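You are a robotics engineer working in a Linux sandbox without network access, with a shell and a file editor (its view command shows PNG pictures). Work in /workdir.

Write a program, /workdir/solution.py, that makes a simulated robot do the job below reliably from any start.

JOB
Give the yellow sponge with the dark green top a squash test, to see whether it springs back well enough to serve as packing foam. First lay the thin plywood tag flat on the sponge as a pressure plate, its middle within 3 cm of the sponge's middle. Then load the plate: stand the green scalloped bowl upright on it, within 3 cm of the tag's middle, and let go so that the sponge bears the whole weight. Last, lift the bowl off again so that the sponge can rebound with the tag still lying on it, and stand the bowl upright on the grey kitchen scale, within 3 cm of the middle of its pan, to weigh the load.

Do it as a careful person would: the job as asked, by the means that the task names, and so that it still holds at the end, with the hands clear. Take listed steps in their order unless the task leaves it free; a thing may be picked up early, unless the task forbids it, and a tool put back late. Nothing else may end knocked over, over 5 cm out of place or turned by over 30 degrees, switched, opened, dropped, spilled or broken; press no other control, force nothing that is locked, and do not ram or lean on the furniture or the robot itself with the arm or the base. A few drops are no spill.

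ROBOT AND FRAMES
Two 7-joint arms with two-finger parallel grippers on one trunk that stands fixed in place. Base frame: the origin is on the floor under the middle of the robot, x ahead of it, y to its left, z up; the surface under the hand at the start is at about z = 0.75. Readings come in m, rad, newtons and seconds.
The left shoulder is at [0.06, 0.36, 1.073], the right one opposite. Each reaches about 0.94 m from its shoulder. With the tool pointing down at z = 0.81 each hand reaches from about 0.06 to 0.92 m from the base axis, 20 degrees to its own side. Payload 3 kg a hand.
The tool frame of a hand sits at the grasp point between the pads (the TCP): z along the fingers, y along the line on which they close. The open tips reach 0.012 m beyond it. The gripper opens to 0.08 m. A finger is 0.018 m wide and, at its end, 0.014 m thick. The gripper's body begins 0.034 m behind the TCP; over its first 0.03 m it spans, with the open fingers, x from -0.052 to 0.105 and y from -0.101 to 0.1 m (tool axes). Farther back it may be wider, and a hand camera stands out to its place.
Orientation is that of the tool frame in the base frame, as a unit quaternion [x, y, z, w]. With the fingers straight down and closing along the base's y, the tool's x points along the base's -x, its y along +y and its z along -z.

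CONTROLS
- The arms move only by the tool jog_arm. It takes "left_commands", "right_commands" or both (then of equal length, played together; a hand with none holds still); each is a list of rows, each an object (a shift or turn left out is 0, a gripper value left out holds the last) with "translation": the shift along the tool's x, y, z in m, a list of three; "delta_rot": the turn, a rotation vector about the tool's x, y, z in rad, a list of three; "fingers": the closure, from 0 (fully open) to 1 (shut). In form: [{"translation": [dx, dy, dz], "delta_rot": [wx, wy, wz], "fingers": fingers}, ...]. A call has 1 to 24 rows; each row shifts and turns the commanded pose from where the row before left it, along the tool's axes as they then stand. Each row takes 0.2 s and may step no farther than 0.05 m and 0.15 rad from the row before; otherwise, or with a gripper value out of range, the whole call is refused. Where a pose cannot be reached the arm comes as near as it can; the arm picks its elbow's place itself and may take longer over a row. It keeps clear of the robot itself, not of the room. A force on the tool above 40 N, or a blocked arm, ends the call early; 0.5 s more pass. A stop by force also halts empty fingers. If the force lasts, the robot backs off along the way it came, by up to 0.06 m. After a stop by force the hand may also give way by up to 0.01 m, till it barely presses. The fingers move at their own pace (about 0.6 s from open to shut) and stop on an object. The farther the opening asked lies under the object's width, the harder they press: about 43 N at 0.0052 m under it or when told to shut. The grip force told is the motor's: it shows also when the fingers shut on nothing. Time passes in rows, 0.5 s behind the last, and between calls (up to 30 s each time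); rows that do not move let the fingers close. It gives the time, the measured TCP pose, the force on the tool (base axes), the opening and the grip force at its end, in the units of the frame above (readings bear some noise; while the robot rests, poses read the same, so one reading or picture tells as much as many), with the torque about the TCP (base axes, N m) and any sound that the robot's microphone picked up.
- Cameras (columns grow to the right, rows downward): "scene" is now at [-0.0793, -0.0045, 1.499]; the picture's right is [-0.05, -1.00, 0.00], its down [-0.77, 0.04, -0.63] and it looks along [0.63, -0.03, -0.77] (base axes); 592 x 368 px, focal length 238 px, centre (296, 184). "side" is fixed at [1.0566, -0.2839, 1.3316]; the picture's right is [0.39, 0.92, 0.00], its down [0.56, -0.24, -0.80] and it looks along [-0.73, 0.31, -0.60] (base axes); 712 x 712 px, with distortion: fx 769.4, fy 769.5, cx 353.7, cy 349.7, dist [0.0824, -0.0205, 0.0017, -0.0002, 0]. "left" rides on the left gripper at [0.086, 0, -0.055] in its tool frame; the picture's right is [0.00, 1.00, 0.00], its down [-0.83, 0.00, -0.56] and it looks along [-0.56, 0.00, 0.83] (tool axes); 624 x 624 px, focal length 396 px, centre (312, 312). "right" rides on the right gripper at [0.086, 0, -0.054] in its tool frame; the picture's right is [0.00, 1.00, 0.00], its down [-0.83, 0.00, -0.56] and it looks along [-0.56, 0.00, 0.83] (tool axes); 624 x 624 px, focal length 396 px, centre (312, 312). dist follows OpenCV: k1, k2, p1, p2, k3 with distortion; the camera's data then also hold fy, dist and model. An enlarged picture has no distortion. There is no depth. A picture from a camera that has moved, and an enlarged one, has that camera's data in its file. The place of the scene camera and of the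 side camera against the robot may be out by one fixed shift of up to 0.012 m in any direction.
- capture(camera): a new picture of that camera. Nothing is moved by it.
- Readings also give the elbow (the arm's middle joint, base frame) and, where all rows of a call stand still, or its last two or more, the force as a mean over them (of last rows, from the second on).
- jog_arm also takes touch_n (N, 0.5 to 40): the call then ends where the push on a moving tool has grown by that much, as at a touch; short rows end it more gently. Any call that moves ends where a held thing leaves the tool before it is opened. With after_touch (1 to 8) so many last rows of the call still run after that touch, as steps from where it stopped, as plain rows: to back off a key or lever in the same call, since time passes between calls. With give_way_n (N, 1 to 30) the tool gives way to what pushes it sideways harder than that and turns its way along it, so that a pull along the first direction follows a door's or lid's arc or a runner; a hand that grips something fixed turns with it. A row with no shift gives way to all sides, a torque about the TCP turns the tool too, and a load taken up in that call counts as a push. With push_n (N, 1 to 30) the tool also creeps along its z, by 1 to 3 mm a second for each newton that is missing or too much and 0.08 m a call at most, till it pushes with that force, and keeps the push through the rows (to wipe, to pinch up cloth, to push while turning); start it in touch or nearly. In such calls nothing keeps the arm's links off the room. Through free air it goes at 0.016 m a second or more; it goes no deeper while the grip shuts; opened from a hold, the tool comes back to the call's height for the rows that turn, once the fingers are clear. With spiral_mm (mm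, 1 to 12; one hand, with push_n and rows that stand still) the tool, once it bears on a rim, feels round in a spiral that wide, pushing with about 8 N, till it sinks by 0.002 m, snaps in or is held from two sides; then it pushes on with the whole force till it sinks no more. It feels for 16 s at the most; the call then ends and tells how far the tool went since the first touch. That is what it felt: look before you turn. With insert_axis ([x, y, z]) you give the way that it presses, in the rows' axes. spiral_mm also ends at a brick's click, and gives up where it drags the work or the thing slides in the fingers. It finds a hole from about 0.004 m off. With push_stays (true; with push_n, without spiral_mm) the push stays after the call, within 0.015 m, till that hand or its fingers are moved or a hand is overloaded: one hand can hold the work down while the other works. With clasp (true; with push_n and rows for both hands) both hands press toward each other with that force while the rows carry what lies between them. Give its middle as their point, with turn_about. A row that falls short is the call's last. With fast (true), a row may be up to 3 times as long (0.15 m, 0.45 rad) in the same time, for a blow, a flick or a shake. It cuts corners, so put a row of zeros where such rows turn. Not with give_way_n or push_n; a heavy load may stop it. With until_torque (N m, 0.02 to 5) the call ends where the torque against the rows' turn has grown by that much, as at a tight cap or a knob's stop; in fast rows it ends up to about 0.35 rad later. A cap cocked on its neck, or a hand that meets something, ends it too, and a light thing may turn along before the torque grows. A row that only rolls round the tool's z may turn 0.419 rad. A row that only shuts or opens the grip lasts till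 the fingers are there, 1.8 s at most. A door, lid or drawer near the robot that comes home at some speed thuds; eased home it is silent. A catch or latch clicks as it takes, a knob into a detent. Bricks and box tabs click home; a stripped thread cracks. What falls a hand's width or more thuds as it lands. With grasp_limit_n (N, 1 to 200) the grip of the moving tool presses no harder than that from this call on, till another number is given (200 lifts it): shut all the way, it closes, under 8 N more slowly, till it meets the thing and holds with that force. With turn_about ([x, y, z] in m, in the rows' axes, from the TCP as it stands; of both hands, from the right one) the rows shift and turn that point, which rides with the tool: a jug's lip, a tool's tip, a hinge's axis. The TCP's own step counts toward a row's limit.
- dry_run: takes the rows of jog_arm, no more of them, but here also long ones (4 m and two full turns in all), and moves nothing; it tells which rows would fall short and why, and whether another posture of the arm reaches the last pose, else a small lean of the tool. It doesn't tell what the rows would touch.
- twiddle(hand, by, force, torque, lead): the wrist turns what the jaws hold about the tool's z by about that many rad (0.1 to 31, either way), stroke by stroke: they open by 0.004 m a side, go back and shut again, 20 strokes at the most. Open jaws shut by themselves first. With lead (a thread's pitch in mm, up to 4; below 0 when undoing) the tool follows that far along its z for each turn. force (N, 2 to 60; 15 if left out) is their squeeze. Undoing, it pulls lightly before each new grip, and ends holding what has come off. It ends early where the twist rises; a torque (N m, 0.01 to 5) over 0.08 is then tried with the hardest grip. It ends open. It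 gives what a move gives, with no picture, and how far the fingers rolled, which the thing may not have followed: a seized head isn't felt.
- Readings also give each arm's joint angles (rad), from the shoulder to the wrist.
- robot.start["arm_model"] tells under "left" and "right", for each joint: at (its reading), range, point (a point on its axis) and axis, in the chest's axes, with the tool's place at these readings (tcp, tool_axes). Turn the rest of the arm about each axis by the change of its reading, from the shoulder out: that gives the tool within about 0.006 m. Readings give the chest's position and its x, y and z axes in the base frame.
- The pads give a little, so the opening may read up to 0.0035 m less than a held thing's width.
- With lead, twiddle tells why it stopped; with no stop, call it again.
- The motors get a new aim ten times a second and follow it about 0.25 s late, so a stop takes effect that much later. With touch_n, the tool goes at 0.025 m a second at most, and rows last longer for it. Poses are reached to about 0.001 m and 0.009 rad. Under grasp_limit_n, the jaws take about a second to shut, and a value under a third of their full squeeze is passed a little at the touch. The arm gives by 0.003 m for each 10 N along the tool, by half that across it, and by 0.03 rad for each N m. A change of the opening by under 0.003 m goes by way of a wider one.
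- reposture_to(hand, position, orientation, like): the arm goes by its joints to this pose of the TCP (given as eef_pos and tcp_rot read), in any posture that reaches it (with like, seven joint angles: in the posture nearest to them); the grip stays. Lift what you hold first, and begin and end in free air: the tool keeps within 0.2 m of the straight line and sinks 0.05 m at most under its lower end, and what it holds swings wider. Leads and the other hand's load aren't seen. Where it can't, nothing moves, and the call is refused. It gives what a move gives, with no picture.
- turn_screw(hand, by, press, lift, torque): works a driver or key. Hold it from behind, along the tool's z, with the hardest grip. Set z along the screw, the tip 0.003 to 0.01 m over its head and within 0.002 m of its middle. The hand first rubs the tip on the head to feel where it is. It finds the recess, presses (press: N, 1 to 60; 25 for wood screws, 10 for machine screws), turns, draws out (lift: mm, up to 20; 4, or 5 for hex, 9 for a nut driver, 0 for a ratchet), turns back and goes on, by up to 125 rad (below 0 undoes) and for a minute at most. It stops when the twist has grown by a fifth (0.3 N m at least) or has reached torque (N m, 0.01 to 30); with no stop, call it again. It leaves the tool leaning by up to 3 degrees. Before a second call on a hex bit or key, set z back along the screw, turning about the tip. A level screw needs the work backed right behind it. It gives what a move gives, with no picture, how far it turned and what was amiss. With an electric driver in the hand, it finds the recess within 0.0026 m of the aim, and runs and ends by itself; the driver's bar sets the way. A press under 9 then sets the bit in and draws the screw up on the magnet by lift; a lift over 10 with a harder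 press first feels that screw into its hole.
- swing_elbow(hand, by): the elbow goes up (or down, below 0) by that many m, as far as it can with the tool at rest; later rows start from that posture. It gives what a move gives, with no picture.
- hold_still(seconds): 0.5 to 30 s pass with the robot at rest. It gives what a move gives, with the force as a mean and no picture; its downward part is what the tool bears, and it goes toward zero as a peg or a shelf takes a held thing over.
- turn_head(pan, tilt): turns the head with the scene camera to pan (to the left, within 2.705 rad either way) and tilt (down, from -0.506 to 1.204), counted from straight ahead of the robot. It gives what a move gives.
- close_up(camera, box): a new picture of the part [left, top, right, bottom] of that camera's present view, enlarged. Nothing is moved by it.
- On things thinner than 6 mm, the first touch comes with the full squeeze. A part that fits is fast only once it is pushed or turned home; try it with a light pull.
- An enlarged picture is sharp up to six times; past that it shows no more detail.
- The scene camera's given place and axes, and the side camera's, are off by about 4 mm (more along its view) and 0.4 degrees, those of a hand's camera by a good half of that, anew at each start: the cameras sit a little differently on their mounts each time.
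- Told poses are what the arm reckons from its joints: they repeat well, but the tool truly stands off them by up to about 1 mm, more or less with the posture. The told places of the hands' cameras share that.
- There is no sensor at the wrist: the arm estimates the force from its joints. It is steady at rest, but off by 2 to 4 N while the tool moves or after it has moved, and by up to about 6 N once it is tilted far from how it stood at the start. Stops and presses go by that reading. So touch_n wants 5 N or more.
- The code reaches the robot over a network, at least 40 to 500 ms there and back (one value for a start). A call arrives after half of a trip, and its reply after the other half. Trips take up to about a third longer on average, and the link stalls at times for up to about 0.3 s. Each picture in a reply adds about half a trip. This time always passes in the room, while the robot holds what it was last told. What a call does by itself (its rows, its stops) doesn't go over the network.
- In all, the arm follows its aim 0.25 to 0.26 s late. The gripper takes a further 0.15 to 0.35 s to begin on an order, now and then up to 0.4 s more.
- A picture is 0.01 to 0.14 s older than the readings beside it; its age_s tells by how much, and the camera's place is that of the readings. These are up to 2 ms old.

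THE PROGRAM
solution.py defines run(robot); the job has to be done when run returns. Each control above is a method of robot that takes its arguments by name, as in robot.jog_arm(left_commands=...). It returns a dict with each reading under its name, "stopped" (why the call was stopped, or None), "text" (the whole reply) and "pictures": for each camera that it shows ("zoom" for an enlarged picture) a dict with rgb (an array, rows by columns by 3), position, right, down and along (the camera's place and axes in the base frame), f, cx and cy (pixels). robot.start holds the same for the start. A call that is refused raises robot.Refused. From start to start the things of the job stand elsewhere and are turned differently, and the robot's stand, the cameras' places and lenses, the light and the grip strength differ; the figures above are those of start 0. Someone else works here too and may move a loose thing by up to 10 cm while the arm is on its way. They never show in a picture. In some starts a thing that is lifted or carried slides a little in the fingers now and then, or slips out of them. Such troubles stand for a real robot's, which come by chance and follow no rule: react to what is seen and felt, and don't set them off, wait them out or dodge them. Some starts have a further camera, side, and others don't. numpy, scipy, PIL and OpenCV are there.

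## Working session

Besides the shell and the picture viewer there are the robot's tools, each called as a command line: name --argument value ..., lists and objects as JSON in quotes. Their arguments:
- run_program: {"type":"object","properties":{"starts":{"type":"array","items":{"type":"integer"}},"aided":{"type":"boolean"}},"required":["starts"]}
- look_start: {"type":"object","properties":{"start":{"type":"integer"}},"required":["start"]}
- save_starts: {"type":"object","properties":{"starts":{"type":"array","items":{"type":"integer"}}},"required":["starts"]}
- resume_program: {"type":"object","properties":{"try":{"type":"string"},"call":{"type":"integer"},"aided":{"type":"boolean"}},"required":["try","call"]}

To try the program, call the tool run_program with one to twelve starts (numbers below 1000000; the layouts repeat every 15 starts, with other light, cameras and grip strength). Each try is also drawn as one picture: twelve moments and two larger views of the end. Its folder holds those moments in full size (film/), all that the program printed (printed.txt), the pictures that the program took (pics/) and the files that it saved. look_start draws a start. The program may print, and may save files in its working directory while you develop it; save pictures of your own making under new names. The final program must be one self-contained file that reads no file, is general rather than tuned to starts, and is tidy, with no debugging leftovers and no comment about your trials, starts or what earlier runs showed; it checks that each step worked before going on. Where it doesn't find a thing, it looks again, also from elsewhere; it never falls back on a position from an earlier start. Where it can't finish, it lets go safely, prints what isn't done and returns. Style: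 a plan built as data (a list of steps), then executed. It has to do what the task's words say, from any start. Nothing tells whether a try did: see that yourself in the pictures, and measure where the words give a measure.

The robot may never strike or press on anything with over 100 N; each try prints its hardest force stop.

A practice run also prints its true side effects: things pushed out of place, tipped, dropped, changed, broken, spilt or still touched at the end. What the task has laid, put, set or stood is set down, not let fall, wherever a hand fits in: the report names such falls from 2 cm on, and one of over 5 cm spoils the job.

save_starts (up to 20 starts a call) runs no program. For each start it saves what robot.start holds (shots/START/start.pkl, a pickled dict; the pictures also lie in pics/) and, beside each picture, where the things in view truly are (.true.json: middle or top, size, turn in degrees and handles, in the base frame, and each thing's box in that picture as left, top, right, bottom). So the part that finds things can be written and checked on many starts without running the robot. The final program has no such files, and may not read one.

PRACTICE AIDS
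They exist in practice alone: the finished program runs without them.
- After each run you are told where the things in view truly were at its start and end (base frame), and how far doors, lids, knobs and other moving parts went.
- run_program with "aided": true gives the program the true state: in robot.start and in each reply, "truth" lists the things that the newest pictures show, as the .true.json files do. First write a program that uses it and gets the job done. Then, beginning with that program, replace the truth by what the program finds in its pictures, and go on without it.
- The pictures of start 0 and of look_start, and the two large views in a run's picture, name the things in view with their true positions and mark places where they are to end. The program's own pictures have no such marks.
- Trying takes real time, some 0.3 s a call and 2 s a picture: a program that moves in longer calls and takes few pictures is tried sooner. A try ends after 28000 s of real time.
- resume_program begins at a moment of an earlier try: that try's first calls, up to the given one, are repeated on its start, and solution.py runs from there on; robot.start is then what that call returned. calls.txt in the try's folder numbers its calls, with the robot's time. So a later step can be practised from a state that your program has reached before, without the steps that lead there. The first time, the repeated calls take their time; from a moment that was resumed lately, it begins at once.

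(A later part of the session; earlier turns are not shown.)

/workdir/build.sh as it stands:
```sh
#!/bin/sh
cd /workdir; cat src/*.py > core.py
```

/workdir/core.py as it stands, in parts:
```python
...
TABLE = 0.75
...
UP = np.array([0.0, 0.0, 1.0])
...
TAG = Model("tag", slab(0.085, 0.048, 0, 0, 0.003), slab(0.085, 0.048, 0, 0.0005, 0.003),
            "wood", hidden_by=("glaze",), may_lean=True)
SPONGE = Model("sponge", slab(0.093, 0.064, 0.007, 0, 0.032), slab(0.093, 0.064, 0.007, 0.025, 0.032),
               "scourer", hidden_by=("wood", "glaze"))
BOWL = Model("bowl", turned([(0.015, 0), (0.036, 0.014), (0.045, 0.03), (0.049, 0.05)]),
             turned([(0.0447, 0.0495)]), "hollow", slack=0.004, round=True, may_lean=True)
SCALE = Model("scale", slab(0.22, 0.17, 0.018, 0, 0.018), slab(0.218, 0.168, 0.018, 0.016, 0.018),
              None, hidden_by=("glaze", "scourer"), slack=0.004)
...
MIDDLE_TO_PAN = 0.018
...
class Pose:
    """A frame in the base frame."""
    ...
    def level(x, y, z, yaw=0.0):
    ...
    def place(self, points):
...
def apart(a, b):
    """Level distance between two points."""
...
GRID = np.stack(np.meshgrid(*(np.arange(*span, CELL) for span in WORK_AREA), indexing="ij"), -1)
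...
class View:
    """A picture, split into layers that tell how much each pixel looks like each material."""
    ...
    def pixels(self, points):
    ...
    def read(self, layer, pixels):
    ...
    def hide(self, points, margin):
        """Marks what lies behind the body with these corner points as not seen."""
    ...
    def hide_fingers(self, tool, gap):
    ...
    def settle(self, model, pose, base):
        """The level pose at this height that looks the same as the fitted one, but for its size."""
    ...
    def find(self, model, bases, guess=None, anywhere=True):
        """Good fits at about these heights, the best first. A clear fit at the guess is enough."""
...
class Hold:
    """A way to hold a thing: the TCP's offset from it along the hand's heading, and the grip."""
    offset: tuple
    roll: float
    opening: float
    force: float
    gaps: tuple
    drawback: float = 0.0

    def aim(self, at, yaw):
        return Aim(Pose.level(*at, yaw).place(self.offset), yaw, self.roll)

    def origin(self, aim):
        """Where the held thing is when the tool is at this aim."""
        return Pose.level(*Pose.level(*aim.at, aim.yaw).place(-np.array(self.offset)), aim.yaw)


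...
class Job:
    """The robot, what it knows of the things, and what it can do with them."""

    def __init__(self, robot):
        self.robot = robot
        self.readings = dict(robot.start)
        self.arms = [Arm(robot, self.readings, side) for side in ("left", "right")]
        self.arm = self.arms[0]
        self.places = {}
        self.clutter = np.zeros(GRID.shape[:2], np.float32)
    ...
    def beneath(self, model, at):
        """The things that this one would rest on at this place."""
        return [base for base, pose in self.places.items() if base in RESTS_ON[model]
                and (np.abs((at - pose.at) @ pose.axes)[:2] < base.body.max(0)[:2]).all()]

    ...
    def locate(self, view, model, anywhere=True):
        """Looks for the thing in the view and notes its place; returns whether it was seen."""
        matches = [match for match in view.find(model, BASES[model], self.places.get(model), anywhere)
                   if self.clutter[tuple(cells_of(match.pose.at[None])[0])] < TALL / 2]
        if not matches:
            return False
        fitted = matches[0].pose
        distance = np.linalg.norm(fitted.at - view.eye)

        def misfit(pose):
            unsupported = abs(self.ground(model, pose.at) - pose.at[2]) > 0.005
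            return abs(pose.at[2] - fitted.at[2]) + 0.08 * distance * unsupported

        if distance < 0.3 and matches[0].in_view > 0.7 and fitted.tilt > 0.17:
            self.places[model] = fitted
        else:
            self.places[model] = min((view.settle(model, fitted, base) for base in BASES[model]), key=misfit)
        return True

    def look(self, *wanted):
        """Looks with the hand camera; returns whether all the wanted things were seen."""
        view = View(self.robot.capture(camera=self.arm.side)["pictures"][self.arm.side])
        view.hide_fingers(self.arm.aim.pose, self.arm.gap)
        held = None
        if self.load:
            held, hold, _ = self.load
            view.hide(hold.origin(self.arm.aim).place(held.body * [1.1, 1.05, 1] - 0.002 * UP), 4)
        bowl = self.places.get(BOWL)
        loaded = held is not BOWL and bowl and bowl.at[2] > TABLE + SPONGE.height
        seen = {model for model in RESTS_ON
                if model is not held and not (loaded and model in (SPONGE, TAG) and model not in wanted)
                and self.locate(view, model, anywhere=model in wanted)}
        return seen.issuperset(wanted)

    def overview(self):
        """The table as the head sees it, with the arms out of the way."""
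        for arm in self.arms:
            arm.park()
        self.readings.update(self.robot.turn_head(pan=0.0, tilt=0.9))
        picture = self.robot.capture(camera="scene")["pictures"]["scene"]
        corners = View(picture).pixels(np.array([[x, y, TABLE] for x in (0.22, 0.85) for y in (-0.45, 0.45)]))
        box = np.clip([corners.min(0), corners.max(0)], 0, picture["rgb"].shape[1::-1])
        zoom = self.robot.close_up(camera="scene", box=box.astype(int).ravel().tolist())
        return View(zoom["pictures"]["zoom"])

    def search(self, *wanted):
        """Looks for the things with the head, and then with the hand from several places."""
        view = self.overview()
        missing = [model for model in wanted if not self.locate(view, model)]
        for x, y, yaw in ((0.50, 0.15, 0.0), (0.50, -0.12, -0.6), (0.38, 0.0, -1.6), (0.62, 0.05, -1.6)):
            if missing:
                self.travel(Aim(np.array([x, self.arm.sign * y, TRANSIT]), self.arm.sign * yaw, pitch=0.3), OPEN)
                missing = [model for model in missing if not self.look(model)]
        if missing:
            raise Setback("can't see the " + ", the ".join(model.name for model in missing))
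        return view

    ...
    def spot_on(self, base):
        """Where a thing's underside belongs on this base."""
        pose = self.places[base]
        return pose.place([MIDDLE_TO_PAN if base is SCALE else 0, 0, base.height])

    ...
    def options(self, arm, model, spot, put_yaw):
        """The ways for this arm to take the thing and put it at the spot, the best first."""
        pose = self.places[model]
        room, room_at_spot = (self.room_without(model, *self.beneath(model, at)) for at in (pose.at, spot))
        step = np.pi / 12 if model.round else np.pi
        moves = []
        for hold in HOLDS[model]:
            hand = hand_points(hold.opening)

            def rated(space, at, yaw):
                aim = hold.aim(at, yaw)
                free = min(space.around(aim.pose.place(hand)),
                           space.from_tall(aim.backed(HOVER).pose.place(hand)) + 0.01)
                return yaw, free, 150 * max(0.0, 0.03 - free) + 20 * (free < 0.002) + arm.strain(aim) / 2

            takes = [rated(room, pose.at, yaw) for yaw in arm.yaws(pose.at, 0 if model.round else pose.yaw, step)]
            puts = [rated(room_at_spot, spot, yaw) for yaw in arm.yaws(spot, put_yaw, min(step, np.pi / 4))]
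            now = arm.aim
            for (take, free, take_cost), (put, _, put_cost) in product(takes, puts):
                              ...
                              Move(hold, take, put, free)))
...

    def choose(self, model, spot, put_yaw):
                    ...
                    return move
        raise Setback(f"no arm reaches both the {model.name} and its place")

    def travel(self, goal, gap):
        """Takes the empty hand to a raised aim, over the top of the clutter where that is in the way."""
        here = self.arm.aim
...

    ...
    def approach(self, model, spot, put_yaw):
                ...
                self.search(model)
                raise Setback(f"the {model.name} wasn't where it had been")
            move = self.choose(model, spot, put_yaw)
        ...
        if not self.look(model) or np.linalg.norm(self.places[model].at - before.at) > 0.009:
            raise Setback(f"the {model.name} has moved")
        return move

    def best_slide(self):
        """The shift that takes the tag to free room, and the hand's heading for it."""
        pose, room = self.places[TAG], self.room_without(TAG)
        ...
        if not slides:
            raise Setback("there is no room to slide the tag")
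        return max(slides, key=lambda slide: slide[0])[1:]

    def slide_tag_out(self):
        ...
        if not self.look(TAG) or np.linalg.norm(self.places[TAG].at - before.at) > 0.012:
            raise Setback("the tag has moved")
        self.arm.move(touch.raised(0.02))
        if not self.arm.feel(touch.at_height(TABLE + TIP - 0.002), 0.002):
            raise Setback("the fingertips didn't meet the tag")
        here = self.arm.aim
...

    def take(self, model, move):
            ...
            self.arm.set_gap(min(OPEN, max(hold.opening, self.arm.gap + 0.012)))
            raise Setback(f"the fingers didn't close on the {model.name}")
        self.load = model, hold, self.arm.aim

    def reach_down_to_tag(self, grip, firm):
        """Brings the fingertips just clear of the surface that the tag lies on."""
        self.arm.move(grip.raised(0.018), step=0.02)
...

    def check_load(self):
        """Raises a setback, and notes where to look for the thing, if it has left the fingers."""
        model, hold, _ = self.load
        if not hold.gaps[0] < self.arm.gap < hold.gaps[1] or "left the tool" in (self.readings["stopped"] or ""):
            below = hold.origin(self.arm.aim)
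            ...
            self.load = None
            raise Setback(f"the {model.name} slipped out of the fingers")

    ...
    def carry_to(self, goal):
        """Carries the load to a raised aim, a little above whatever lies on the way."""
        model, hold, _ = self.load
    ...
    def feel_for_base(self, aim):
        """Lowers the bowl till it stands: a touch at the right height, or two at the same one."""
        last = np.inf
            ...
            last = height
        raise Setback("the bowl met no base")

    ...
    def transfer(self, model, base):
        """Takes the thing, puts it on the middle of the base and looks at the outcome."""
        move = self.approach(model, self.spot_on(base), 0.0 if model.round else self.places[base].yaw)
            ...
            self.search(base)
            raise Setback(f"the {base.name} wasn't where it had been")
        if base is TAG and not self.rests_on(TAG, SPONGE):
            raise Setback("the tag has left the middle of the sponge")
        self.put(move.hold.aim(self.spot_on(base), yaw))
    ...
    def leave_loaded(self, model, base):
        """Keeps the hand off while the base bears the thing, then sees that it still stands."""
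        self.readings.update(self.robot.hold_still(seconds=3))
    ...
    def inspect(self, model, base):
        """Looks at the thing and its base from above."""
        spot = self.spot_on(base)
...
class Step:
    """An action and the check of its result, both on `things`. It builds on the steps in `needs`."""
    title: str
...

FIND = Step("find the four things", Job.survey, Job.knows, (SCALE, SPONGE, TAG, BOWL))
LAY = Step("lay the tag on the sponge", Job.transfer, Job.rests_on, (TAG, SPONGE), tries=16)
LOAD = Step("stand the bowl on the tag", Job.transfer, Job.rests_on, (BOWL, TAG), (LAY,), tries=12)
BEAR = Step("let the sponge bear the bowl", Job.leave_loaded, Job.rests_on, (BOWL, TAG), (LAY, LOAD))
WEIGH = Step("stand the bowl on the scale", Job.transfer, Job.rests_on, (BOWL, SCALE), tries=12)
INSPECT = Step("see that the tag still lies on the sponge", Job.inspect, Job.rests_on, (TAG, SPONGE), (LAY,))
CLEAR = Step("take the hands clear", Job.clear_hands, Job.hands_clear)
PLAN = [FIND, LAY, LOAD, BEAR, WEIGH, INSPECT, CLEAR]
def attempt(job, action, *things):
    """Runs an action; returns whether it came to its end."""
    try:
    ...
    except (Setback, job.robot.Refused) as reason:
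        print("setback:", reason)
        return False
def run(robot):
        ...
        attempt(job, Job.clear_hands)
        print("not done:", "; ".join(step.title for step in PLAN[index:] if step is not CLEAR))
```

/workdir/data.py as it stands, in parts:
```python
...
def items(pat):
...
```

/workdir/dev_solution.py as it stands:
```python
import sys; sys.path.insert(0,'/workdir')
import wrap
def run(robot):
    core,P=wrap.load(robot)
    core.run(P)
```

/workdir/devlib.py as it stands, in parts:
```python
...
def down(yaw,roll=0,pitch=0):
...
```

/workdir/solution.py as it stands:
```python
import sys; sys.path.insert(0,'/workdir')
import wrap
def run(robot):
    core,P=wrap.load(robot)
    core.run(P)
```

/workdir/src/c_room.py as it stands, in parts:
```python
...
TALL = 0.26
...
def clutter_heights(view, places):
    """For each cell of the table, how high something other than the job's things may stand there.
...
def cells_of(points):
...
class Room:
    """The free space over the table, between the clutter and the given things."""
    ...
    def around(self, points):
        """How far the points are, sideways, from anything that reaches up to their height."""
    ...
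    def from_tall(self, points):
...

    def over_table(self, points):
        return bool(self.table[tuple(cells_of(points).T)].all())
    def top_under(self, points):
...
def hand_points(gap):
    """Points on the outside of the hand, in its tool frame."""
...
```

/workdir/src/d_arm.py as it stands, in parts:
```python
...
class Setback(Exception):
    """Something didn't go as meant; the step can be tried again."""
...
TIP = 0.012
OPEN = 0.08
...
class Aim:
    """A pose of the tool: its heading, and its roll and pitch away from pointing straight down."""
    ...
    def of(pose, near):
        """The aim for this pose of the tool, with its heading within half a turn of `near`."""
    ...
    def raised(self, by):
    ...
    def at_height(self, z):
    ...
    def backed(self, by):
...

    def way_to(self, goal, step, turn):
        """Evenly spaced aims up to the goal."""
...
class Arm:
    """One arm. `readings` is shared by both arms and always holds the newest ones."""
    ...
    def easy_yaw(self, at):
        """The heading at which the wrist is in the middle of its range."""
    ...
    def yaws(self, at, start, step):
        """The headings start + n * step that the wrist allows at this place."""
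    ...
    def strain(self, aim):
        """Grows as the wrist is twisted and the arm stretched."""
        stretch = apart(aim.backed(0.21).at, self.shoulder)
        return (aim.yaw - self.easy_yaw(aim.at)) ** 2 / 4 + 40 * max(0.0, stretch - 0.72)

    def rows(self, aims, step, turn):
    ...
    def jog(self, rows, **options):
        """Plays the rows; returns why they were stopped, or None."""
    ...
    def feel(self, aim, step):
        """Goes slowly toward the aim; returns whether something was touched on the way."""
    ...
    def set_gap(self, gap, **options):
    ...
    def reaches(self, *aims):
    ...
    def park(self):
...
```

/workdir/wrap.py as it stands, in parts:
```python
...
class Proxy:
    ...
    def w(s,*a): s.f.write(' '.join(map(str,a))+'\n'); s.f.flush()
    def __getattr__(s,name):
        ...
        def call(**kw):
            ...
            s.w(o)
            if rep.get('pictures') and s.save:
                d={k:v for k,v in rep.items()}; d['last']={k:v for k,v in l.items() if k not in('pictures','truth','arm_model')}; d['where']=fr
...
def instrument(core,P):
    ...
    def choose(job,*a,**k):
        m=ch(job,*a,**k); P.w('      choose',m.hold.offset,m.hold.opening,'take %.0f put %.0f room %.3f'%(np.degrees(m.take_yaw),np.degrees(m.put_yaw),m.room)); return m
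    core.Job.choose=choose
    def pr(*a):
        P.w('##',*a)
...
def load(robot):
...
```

```bash
cd /workdir && cp -r src src_v1 && cat > src/e_job.py <<'E'

# ---------------------------------------------------------------- the job

TRANSIT = TABLE + TALL + 0.03
HOVER = 0.13
NEAR = 0.05
TOLERANCE = 0.018
LEANING = 0.17
RESTS_ON = {SCALE: (), SPONGE: (), TAG: (SPONGE, SCALE), BOWL: (TAG, SPONGE, SCALE)}
BASES = {SCALE: (TABLE,), SPONGE: (TABLE,),
         TAG: (TABLE, TABLE + SCALE.height, TABLE + SPONGE.height),
         BOWL: (TABLE, TABLE + SCALE.height, TABLE + SPONGE.height + TAG.height)}


@dataclass(frozen=True)
class Hold:
    """A way to hold a thing: the TCP's offset from it along the hand's heading, and the grip."""
    offset: tuple
    roll: float
    opening: float
    force: float
    gaps: tuple
    drawback: float = 0.0

    def aim(self, pose, yaw):
        """Where the tool has to be for the thing at this pose, which may lean."""
        lean = Rotation.from_rotvec(np.cross(UP, pose.axes[:, 2]) / np.sinc(pose.tilt / np.pi)).as_matrix()
        tool = Aim(Pose.level(0, 0, 0, yaw).place(self.offset), yaw, self.roll).pose
        return Aim.of(Pose(pose.at + lean @ tool.at, lean @ tool.axes), yaw)

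    def origin(self, aim):
        """Where the held thing is when the tool is at this aim."""
        return Pose.level(*Pose.level(*aim.at, aim.yaw).place(-np.array(self.offset)), aim.yaw)

    def grips(self, gap):
        return self.gaps[0] < gap < self.gaps[1]


HOLDS = {
    TAG: [Hold((shift, 0, TIP + 0.0006), 0.0, opening, 25, (0.042, 0.051), 40 * abs(shift) + (opening < 0.07))
          for opening in (0.072, 0.06) for shift in (0, -0.012, 0.012, -0.024, 0.024)],
    BOWL: [Hold((0, side * 0.043, 0.043), side * 0.21, 0.036, 200, (0.0012, 0.012)) for side in (1, -1)],
}


@dataclass(frozen=True)
class Stance:
    """The hand at a thing's place: its aim, the room around it, and how awkward that is."""
    aim: Aim
    yaw: float
    room: float
    cost: float


@dataclass(frozen=True)
class Move:
    """How a thing is taken and put down."""
    model: Model
    hold: Hold
    take: Stance
    put: Stance


class Job:
    """The robot, what it knows of the things, and what it can do with them."""

    def __init__(self, robot):
        self.robot = robot
        self.readings = dict(robot.start)
        self.arms = [Arm(robot, self.readings, side) for side in ("left", "right")]
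        self.arm = self.arms[0]
        self.places = {}
        self.clutter = np.zeros(GRID.shape[:2], np.float32)
        self.load = None
        self.touch_offset = 0.0
        self.failed_grips = 0

    # ------------------------------------------------------------ looking

    def beneath(self, model, at):
        """The things that this one would rest on at this place."""
        return [base for base, pose in self.places.items() if base in RESTS_ON[model]
                and (np.abs((at - pose.at) @ pose.axes)[:2] < base.body.max(0)[:2]).all()]

    def ground(self, model, at):
        return max([TABLE] + [self.places[base].at[2] + base.height for base in self.beneath(model, at)])

    def locate(self, view, model, anywhere=True):
        """Looks for the thing in the view and notes its place; returns whether it was seen."""
        last = self.places.get(model)
        matches = [match for match in view.find(model, BASES[model], last, anywhere)
                   if self.clutter[tuple(cells_of(match.pose.at[None])[0])] < TALL / 2
                   or apart(match.pose.at, last.at) < 0.13]
        if not matches:
            return False
        fitted = matches[0].pose
        distance = np.linalg.norm(fitted.at - view.eye)

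        def misfit(pose):
            unsupported = abs(self.ground(model, pose.at) - pose.at[2]) > 0.005
            return abs(pose.at[2] - fitted.at[2]) + 0.08 * distance * unsupported

        if distance < 0.3 and matches[0].in_view > 0.6 and fitted.tilt > LEANING:
            self.places[model] = fitted
        else:
            self.places[model] = min((view.settle(model, fitted, base) for base in BASES[model]), key=misfit)
        return True

    def look(self, *wanted):
        """Looks with the hand camera; returns whether all the wanted things were seen."""
        view = View(self.robot.capture(camera=self.arm.side)["pictures"][self.arm.side])
        view.hide_fingers(self.arm.aim.pose, self.arm.gap)
        hidden = []
        if self.load:
            held = self.load.model
            view.hide(self.load.hold.origin(self.arm.aim).place(held.body * [1.1, 1.05, 1] - 0.002 * UP), 4)
            hidden.append(held)
        if BOWL in self.places and BOWL not in hidden:
            hidden += self.beneath(BOWL, self.places[BOWL].at)
        seen = {model for model in RESTS_ON
                if (model in wanted or model in self.places and model not in hidden)
                and self.locate(view, model, anywhere=model in wanted)}
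        return seen.issuperset(wanted)

    def overview(self):
        """The table as the head sees it, with the arms out of the way."""
        self.clear_hands()
        self.readings.update(self.robot.turn_head(pan=0.0, tilt=0.9))
        picture = self.robot.capture(camera="scene")["pictures"]["scene"]
        corners = View(picture).pixels(np.array([[x, y, TABLE] for x in (0.22, 0.85) for y in (-0.45, 0.45)]))
        box = np.clip([corners.min(0), corners.max(0)], 0, picture["rgb"].shape[1::-1])
        zoom = self.robot.close_up(camera="scene", box=box.astype(int).ravel().tolist())
        return View(zoom["pictures"]["zoom"])

    def search(self, *wanted):
        """Looks for the things with the head, and then with the hand from several places."""
        view = self.overview()
        missing = [model for model in wanted if not self.locate(view, model)]
        for x, y, yaw in ((0.50, 0.15, 0.0), (0.50, -0.12, -0.6), (0.38, 0.0, -1.6), (0.62, 0.05, -1.6)):
            if missing:
                self.travel(Aim(np.array([x, self.arm.sign * y, TRANSIT]), self.arm.sign * yaw, pitch=0.3), OPEN)
                missing = [model for model in missing if not self.look(model)]
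        if missing:
            raise Setback("can't see the " + ", the ".join(model.name for model in missing))
        return view

    def survey(self, *things):
        self.clutter = clutter_heights(self.search(*things), self.places)

    def knows(self, *things):
        return all(model in self.places for model in things)

    def spot_on(self, base):
        """Where a thing's underside belongs on this base."""
        pose = self.places[base]
        return Pose.level(*pose.place([MIDDLE_TO_PAN if base is SCALE else 0, 0, base.height]), pose.yaw)

    def rests_on(self, model, base):
        pose, spot = self.places[model], self.spot_on(base).at
        return pose.tilt < LEANING and apart(pose.at, spot) < TOLERANCE and abs(pose.at[2] - spot[2]) < 0.008

    # ------------------------------------------------------------ choosing grips and ways

    def room_without(self, *models):
        return Room(self.clutter, {model: pose for model, pose in self.places.items() if model not in models})

    def room_for(self, model, pose):
        return self.room_without(model, *self.beneath(model, pose.at))

    def moves(self, arm, model, spot):
        """The ways for this arm to take the thing and put it at the spot, the best first."""
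        pose, now = self.places[model], arm.aim
        room, room_at_spot = self.room_for(model, pose), self.room_for(model, spot)
        take_step, put_step = (np.pi / 12, np.pi / 12) if model.round else (np.pi, np.pi / 4)

        def stances(hold, space, place, step):
            hand = hand_points(hold.opening)
            for yaw in arm.yaws(place.at, 0 if model.round else place.yaw, step):
                aim = hold.aim(place, yaw)
                free = min(space.around(aim.pose.place(hand)),
                           space.from_tall(aim.backed(HOVER).pose.place(hand)) + 0.01)
                cramped = 150 * max(0.0, 0.03 - free) + 20 * (free < 0.004)
                askew = 0 if model.round else abs(np.sin(yaw - place.yaw))
                yield Stance(aim, yaw, free, cramped + 1.5 * askew + arm.strain(aim))

        def cost(move):
            take, put = move.take, move.put
            effort = 0.5 * abs(put.yaw - take.yaw) + 0.3 * abs(take.yaw - now.yaw) + abs(take.aim.roll - now.roll)
            return take.cost + put.cost + move.hold.drawback + effort

        moves = [Move(model, hold, take, put) for hold in HOLDS[model] for take, put in
                 product(stances(hold, room, pose, take_step), stances(hold, room_at_spot, spot, put_step))]
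        return sorted(sorted(moves, key=cost)[:20],
                      key=lambda move: cost(move) + 300 * room.squeeze(move.take.aim, move.put.aim))

    def choose(self, model, spot):
        """The best way within reach; changes to the other arm where the present one has none."""
        for arm in sorted(self.arms, key=lambda arm: arm is not self.arm):
            for move in self.moves(arm, model, spot)[:8]:
                take, put = move.take.aim, move.put.aim
                if arm.reaches(take.backed(HOVER), take, put, put.backed(HOVER)):
                    if arm is not self.arm:
                        self.arm.park()
                        self.arm = arm
                    return move
        raise Setback(f"no arm reaches both the {model.name} and its place")

    def travel(self, goal, gap):
        """Takes the empty hand to a raised aim, over the top of the clutter where that is in the way."""
        here = self.arm.aim
        if here.is_near(goal):
            self.arm.move(goal, gap=gap)
        elif here.at[2] < TRANSIT - 0.01 and self.room_without().squeeze(here, goal) < 0.004:
            self.arm.move(here.at_height(max(here.at[2], goal.at[2])), goal, gap=gap)
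        else:
            self.arm.move(here.at_height(max(here.at[2], TRANSIT)), goal.at_height(TRANSIT), goal, gap=gap)

    # ------------------------------------------------------------ sliding the tag into the open

    def best_slide(self):
        """The shift that takes the tag to free room, and the hand's heading for it."""
        pose, room = self.places[TAG], self.room_without(TAG)
        hold, shut = HOLDS[TAG][0], hand_points(0.0)
        opened, downhill = hand_points(hold.opening), pose.axes[:, 2] * [1, 1, 0]
        slides = []
        for length, heading in product((0.025, 0.04, 0.06, 0.08), np.radians(np.arange(0, 360, 30))):
            shift = Pose.level(0, 0, 0, heading).place([length, 0, 0])
            way = [Pose.level(*(pose.at + share * shift)[:2], TABLE, pose.yaw) for share in (0.5, 1)]
            if not room.over_table(way[-1].place(TAG.body)):
                continue
            for_tag = np.mean([min(0.012, room.around(step.place(TAG.body))) for step in way])
            for_grip = max(room.around(hold.aim(way[-1], yaw).pose.place(opened))
                           for yaw in self.arm.yaws(way[-1].at, pose.yaw, np.pi))
            for yaw in self.arm.yaws(pose.at, pose.yaw, np.pi / 6):
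                aims = [Aim(step.at + (TAG.height + TIP) * UP, yaw) for step in [pose] + way]
                for_hand = min(room.around(aim.pose.place(shut)) for aim in aims)
                effort = 0.1 * length + 0.008 * self.arm.strain(aims[0]) + 0.001 * abs(yaw - self.arm.aim.yaw)
                merit = 3 * for_tag + min(for_grip, 0.025) + 2 * min(for_hand, 0.02) + downhill @ shift
                slides.append((merit - effort, shift, yaw))
        if not slides:
            raise Setback("there is no room to slide the tag")
        return max(slides, key=lambda slide: slide[0])[1:]

    def slide_tag(self):
        """Slides the tag along under the shut fingertips."""
        before = self.places[TAG]
        shift, yaw = self.best_slide()
        touch = Aim(before.place([0, 0, TAG.height]) + TIP * UP, yaw)
        self.travel(touch.raised(HOVER), 0.0)
        self.arm.move(touch.raised(0.04))
        if not self.look(TAG) or np.linalg.norm(self.places[TAG].at - before.at) > 0.012:
            raise Setback("the tag has moved")
        self.arm.move(touch.raised(0.02))
        if not self.arm.feel(touch.at_height(TABLE + TIP - 0.002), 0.002):
            raise Setback("the fingertips didn't meet the tag")
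        here = self.arm.aim
        self.arm.jog(self.arm.rows([replace(here, at=here.at + shift)], 0.004, 0.1), push_n=7)
        self.places[TAG] = Pose.level(*(before.at + shift)[:2], TABLE, before.yaw)
        self.failed_grips = 0
        self.draw_back()

    # ------------------------------------------------------------ taking and putting

    def approach(self, model, spot):
        """Brings the open hand over the thing and chooses the grip from what is seen there."""
        move = self.choose(model, spot)
        for _ in range(5):
            self.travel(move.take.aim.backed(HOVER), move.hold.opening)
            if not self.look(model):
                self.search(model)
                raise Setback(f"the {model.name} wasn't where it had been")
            move = self.choose(model, spot)
            if model is TAG and (self.places[TAG].tilt > LEANING
                                 or move.take.room < 0.004 + 0.008 * self.failed_grips):
                self.slide_tag()
                move = self.choose(model, spot)
            elif self.arm.aim.is_near(move.take.aim.backed(HOVER)):
                return move
        raise Setback(f"the {model.name} offers no grip")

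    def take(self, move):
        """Closes the fingers on the thing, once a look from close by agrees on its place."""
        model, hold, before = move.model, move.hold, self.places[move.model]
        self.arm.move(move.take.aim.backed(HOVER - 0.02), move.take.aim.backed(NEAR), gap=hold.opening)
        if not self.look(model) or np.linalg.norm(self.places[model].at - before.at) > 0.009:
            raise Setback(f"the {model.name} has moved")
        grip = hold.aim(self.places[model], move.take.yaw)
        self.failed_grips += 1
        if model is TAG:
            self.reach_down_to_tag(grip)
        else:
            self.reach_down_to_rim(grip)
        self.arm.set_gap(0.0, grasp_limit_n=hold.force)
        if not hold.grips(self.arm.gap):
            self.arm.set_gap(min(OPEN, max(hold.opening, self.arm.gap + 0.012)))
            raise Setback(f"the fingers didn't close on the {model.name}")
        self.load, self.failed_grips = move, 0

    def reach_down_to_tag(self, grip):
        """Brings the fingertips just clear of the surface that the tag lies on."""
        self.arm.move(grip.raised(0.018), step=0.02)
        if self.arm.feel(grip.raised(0.004), 0.004) and self.arm.aim.at[2] > grip.at[2] + 0.005:
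            raise Setback("the hand met something beside the tag")
        if not self.beneath(TAG, grip.at) and self.arm.feel(grip.raised(-0.005), 0.0008):
            self.touch_offset = float(np.clip(self.arm.aim.at[2] - grip.at[2], -0.004, 0.003))
        self.arm.move(grip.raised(self.touch_offset + 0.0003), step=0.002)

    def reach_down_to_rim(self, grip):
        self.arm.move(grip.backed(0.028), step=0.02)
        if self.arm.feel(grip, 0.004) and np.linalg.norm(self.arm.aim.at - grip.at) > 0.004:
            raise Setback("the hand met something on the way to the bowl's rim")

    def check_load(self):
        """Raises a setback, and notes where to look for the thing, if it has left the fingers."""
        model, hold = self.load.model, self.load.hold
        if not hold.grips(self.arm.gap) or "left the tool" in (self.readings["stopped"] or ""):
            below = hold.origin(self.arm.aim)
            self.places[model] = Pose.level(*below.at[:2], self.ground(model, below.at), below.yaw)
            self.load = None
            raise Setback(f"the {model.name} slipped out of the fingers")

    def carry(self, aim):
        try:
            self.arm.move(aim, step=0.025)
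        finally:
            self.check_load()

    def carry_to(self, goal):
        """Carries the load to a raised aim, a little above whatever lies on the way."""
        model, hold, here = self.load.model, self.load.hold, self.arm.aim
        shadow = np.vstack([hold.origin(aim).place(model.body) for aim in [here] + here.way_to(goal, 0.02, 0.3)])
        height = max(here.at[2], self.room_without(model).top_under(shadow) + 0.022 + hold.offset[2])
        self.carry(here.at_height(height))
        self.carry(goal.at_height(max(height, goal.at[2])))
        if height > goal.at[2] + 0.005:
            self.carry(goal)

    def bring_over(self, base):
        """Carries the load over the base, till a look from there agrees on the base's place."""
        for height in (0.055 if self.load.model is TAG else 0.04, 0.10, 0.10):
            spot = self.spot_on(base)
            self.carry_to(self.load.hold.aim(spot, self.load.put.yaw).raised(height))
            if self.look(base) and apart(spot.at, self.spot_on(base).at) < 0.025:
                return
        self.put_back()
        self.search(base)
        raise Setback(f"the {base.name} wasn't where it had been")

    def put(self, aim):
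        """Lowers the load onto its base and lets go."""
        if self.load.model is TAG:
            self.carry(aim.raised(0.012))
            touched = self.arm.feel(aim.raised(self.touch_offset + 0.0015), 0.002)
            self.check_load()
            if touched:
                self.carry(self.arm.aim.raised(0.002))
        else:
            self.carry(aim.raised(0.025))
            self.feel_for_base(aim)
        self.let_go(aim)

    def feel_for_base(self, aim):
        """Lowers the bowl till it stands: a touch at the right height, or two at the same one."""
        last = np.inf
        for _ in range(4):
            far = self.arm.aim.at[2] > aim.at[2] + 0.009
            touched = far and self.arm.feel(aim.raised(0.007), 0.003) or self.arm.feel(aim.raised(-0.009), 0.0015)
            self.check_load()
            height = self.arm.aim.at[2] - aim.at[2]
            if not touched:
                break
            if height < 0.003 or last - height < 0.002:
                return
            last = height
        raise Setback("the bowl met no base")

    def let_go(self, aim):
        model, hold = self.load.model, self.load.hold
        self.arm.set_gap(0.06 if model is TAG else 0.032)
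        self.places[model], self.load = hold.origin(aim), None
        self.draw_back()

    def draw_back(self):
        here = self.arm.aim
        distance = TABLE + HOVER + (0.07 if abs(here.roll) > 0.1 else 0.035) - here.at[2]
        if distance > 0.02:
            self.arm.move(here.backed(0.01), here.backed(0.03), here.backed(max(distance, 0.04)), step=0.025)

    def put_back(self):
        taken_at = self.load.take.aim
        self.carry_to(taken_at.raised(0.03))
        self.put(taken_at)

    def set_down(self):
        """Lowers the load onto whatever is under it and lets go."""
        self.arm.feel(self.arm.aim.at_height(TABLE + self.load.hold.offset[2] - 0.003), 0.003)
        self.let_go(self.arm.aim)

    # ------------------------------------------------------------ the actions of the plan

    def transfer(self, model, base):
        """Takes the thing, puts it on the middle of the base and looks at the outcome."""
        move = self.approach(model, self.spot_on(base))
        self.take(move)
        self.bring_over(base)
        if base is TAG and not self.rests_on(TAG, SPONGE):
            raise Setback("the tag has left the middle of the sponge")
        self.put(move.hold.aim(self.spot_on(base), move.put.yaw))
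        if not self.look(model):
            self.search(model)

    def leave_loaded(self, model, base):
        """Keeps the hand off while the base bears the thing, then sees that it still stands."""
        self.readings.update(self.robot.hold_still(seconds=3))
        if not self.look(model):
            self.search(model)

    def inspect(self, model, base):
        """Looks at the thing and its base from above."""
        self.travel(self.moves(self.arm, model, self.spot_on(base))[0].put.aim.backed(HOVER), OPEN)
        if not self.look(base, model):
            self.search(base, model)

    def clear_hands(self):
        for arm in self.arms:
            arm.park()

    def hands_clear(self):
        return self.load is None and all(arm.aim.at[2] > TRANSIT for arm in self.arms)


# ---------------------------------------------------------------- the plan

@dataclass(frozen=True)
class Step:
    """An action and the check of its result, both on `things`. It builds on the steps in `needs`."""
    title: str
    action: Callable
    check: Callable
    things: tuple = ()
    needs: tuple = ()
    tries: int = 4


FIND = Step("find the four things", Job.survey, Job.knows, (SCALE, SPONGE, TAG, BOWL))
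LAY = Step("lay the tag on the sponge", Job.transfer, Job.rests_on, (TAG, SPONGE), tries=20)
LOAD = Step("stand the bowl on the tag", Job.transfer, Job.rests_on, (BOWL, TAG), (LAY,), tries=14)
BEAR = Step("let the sponge bear the bowl", Job.leave_loaded, Job.rests_on, (BOWL, TAG), (LAY, LOAD))
WEIGH = Step("stand the bowl on the scale", Job.transfer, Job.rests_on, (BOWL, SCALE), tries=14)
INSPECT = Step("see that the tag still lies on the sponge", Job.inspect, Job.rests_on, (TAG, SPONGE), (LAY,))
CLEAR = Step("take the hands clear", Job.clear_hands, Job.hands_clear)
PLAN = [FIND, LAY, LOAD, BEAR, WEIGH, INSPECT, CLEAR]


def attempt(job, action, *things):
    """Runs an action; returns whether it came to its end."""
    try:
        action(job, *things)
        return True
    except (Setback, job.robot.Refused) as reason:
        print("setback:", reason)
        return False


def recover(job):
    """Puts down what the hand still holds and draws the hand back."""
    for way in (Job.put_back, Job.set_down):
        if job.load:
            attempt(job, way)
    attempt(job, Job.draw_back)


def run(robot):
    job, tries, index = Job(robot), Counter(), 0
    while index < len(PLAN) and tries[index] < PLAN[index].tries:
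        step = PLAN[index]
        tries[index] += 1
        if attempt(job, step.action, *step.things) and step.check(job, *step.things):
            print("done:", step.title)
            index += 1
        else:
            recover(job)
            undone = [earlier for earlier in step.needs if not earlier.check(job, *earlier.things)]
            index = PLAN.index(undone[0]) if undone else index
    if index < len(PLAN):
        attempt(job, Job.clear_hands)
        print("not done:", "; ".join(step.title for step in PLAN[index:]
                                     if step is not CLEAR or not job.hands_clear()))
E
python3 - <<'E'
s=open('/workdir/src/c_room.py').read()
s=s.replace('''    def over_table(self, points):''','''    def squeeze(self, start, goal):
        """How much nearer than is wanted the hand comes to something tall between two aims."""
        hand = hand_points(OPEN)
        rooms = [self.from_tall(aim.pose.place(hand)) for aim in [start] + start.way_to(goal, 0.04, 0.3)]
        return max(0.0, min(0.015, rooms[0], rooms[-1]) - min(rooms))

    def over_table(self, points):''')
open('/workdir/src/c_room.py','w').write(s)
s=open('/workdir/src/d_arm.py').read()
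s=s.replace('''    def way_to(self''','''    def is_near(self, other):
        return apart(self.at, other.at) < 0.035 and np.abs(self.angles - other.angles).max() < 0.3

    def way_to(self''')
s=s.replace('''        """Grows as the wrist is twisted and the arm stretched."""
        stretch = apart(aim.backed(0.21).at, self.shoulder)
        return (aim.yaw - self.easy_yaw(aim.at)) ** 2 / 4 + 40 * max(0.0, stretch - 0.72)''','''        """Grows as the wrist is twisted or leant and as the arm is stretched."""
        stretch = apart(aim.backed(0.21).at, self.shoulder)
        return ((aim.yaw - self.easy_yaw(aim.at)) ** 2 / 8 + 10 * (aim.roll ** 2 + aim.pitch ** 2)
                + 20 * max(0.0, stretch - 0.72))''')
open('/workdir/src/d_arm.py','w').write(s)
s=open('/workdir/wrap.py').read()
s=s.replace("np.degrees(m.take_yaw),np.degrees(m.put_yaw),m.room)","np.degrees(m.take.yaw),np.degrees(m.put.yaw),m.take.room)+' putroom %.3f'%m.put.room")
s=s.replace("    def pr(*a):","""    sl=core.Job.slide_tag
    def slide(job):
        builtins.print('t=%.0f slide'%P.last['time_s']); P.w('## slide'); return sl(job)
    core.Job.slide_tag=slide
    def pr(*a):""")
open('/workdir/wrap.py','w').write(s)
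E
./build.sh; python3 -c "import core"; cp dev_solution.py solution.py
```

```text
(no output)
```

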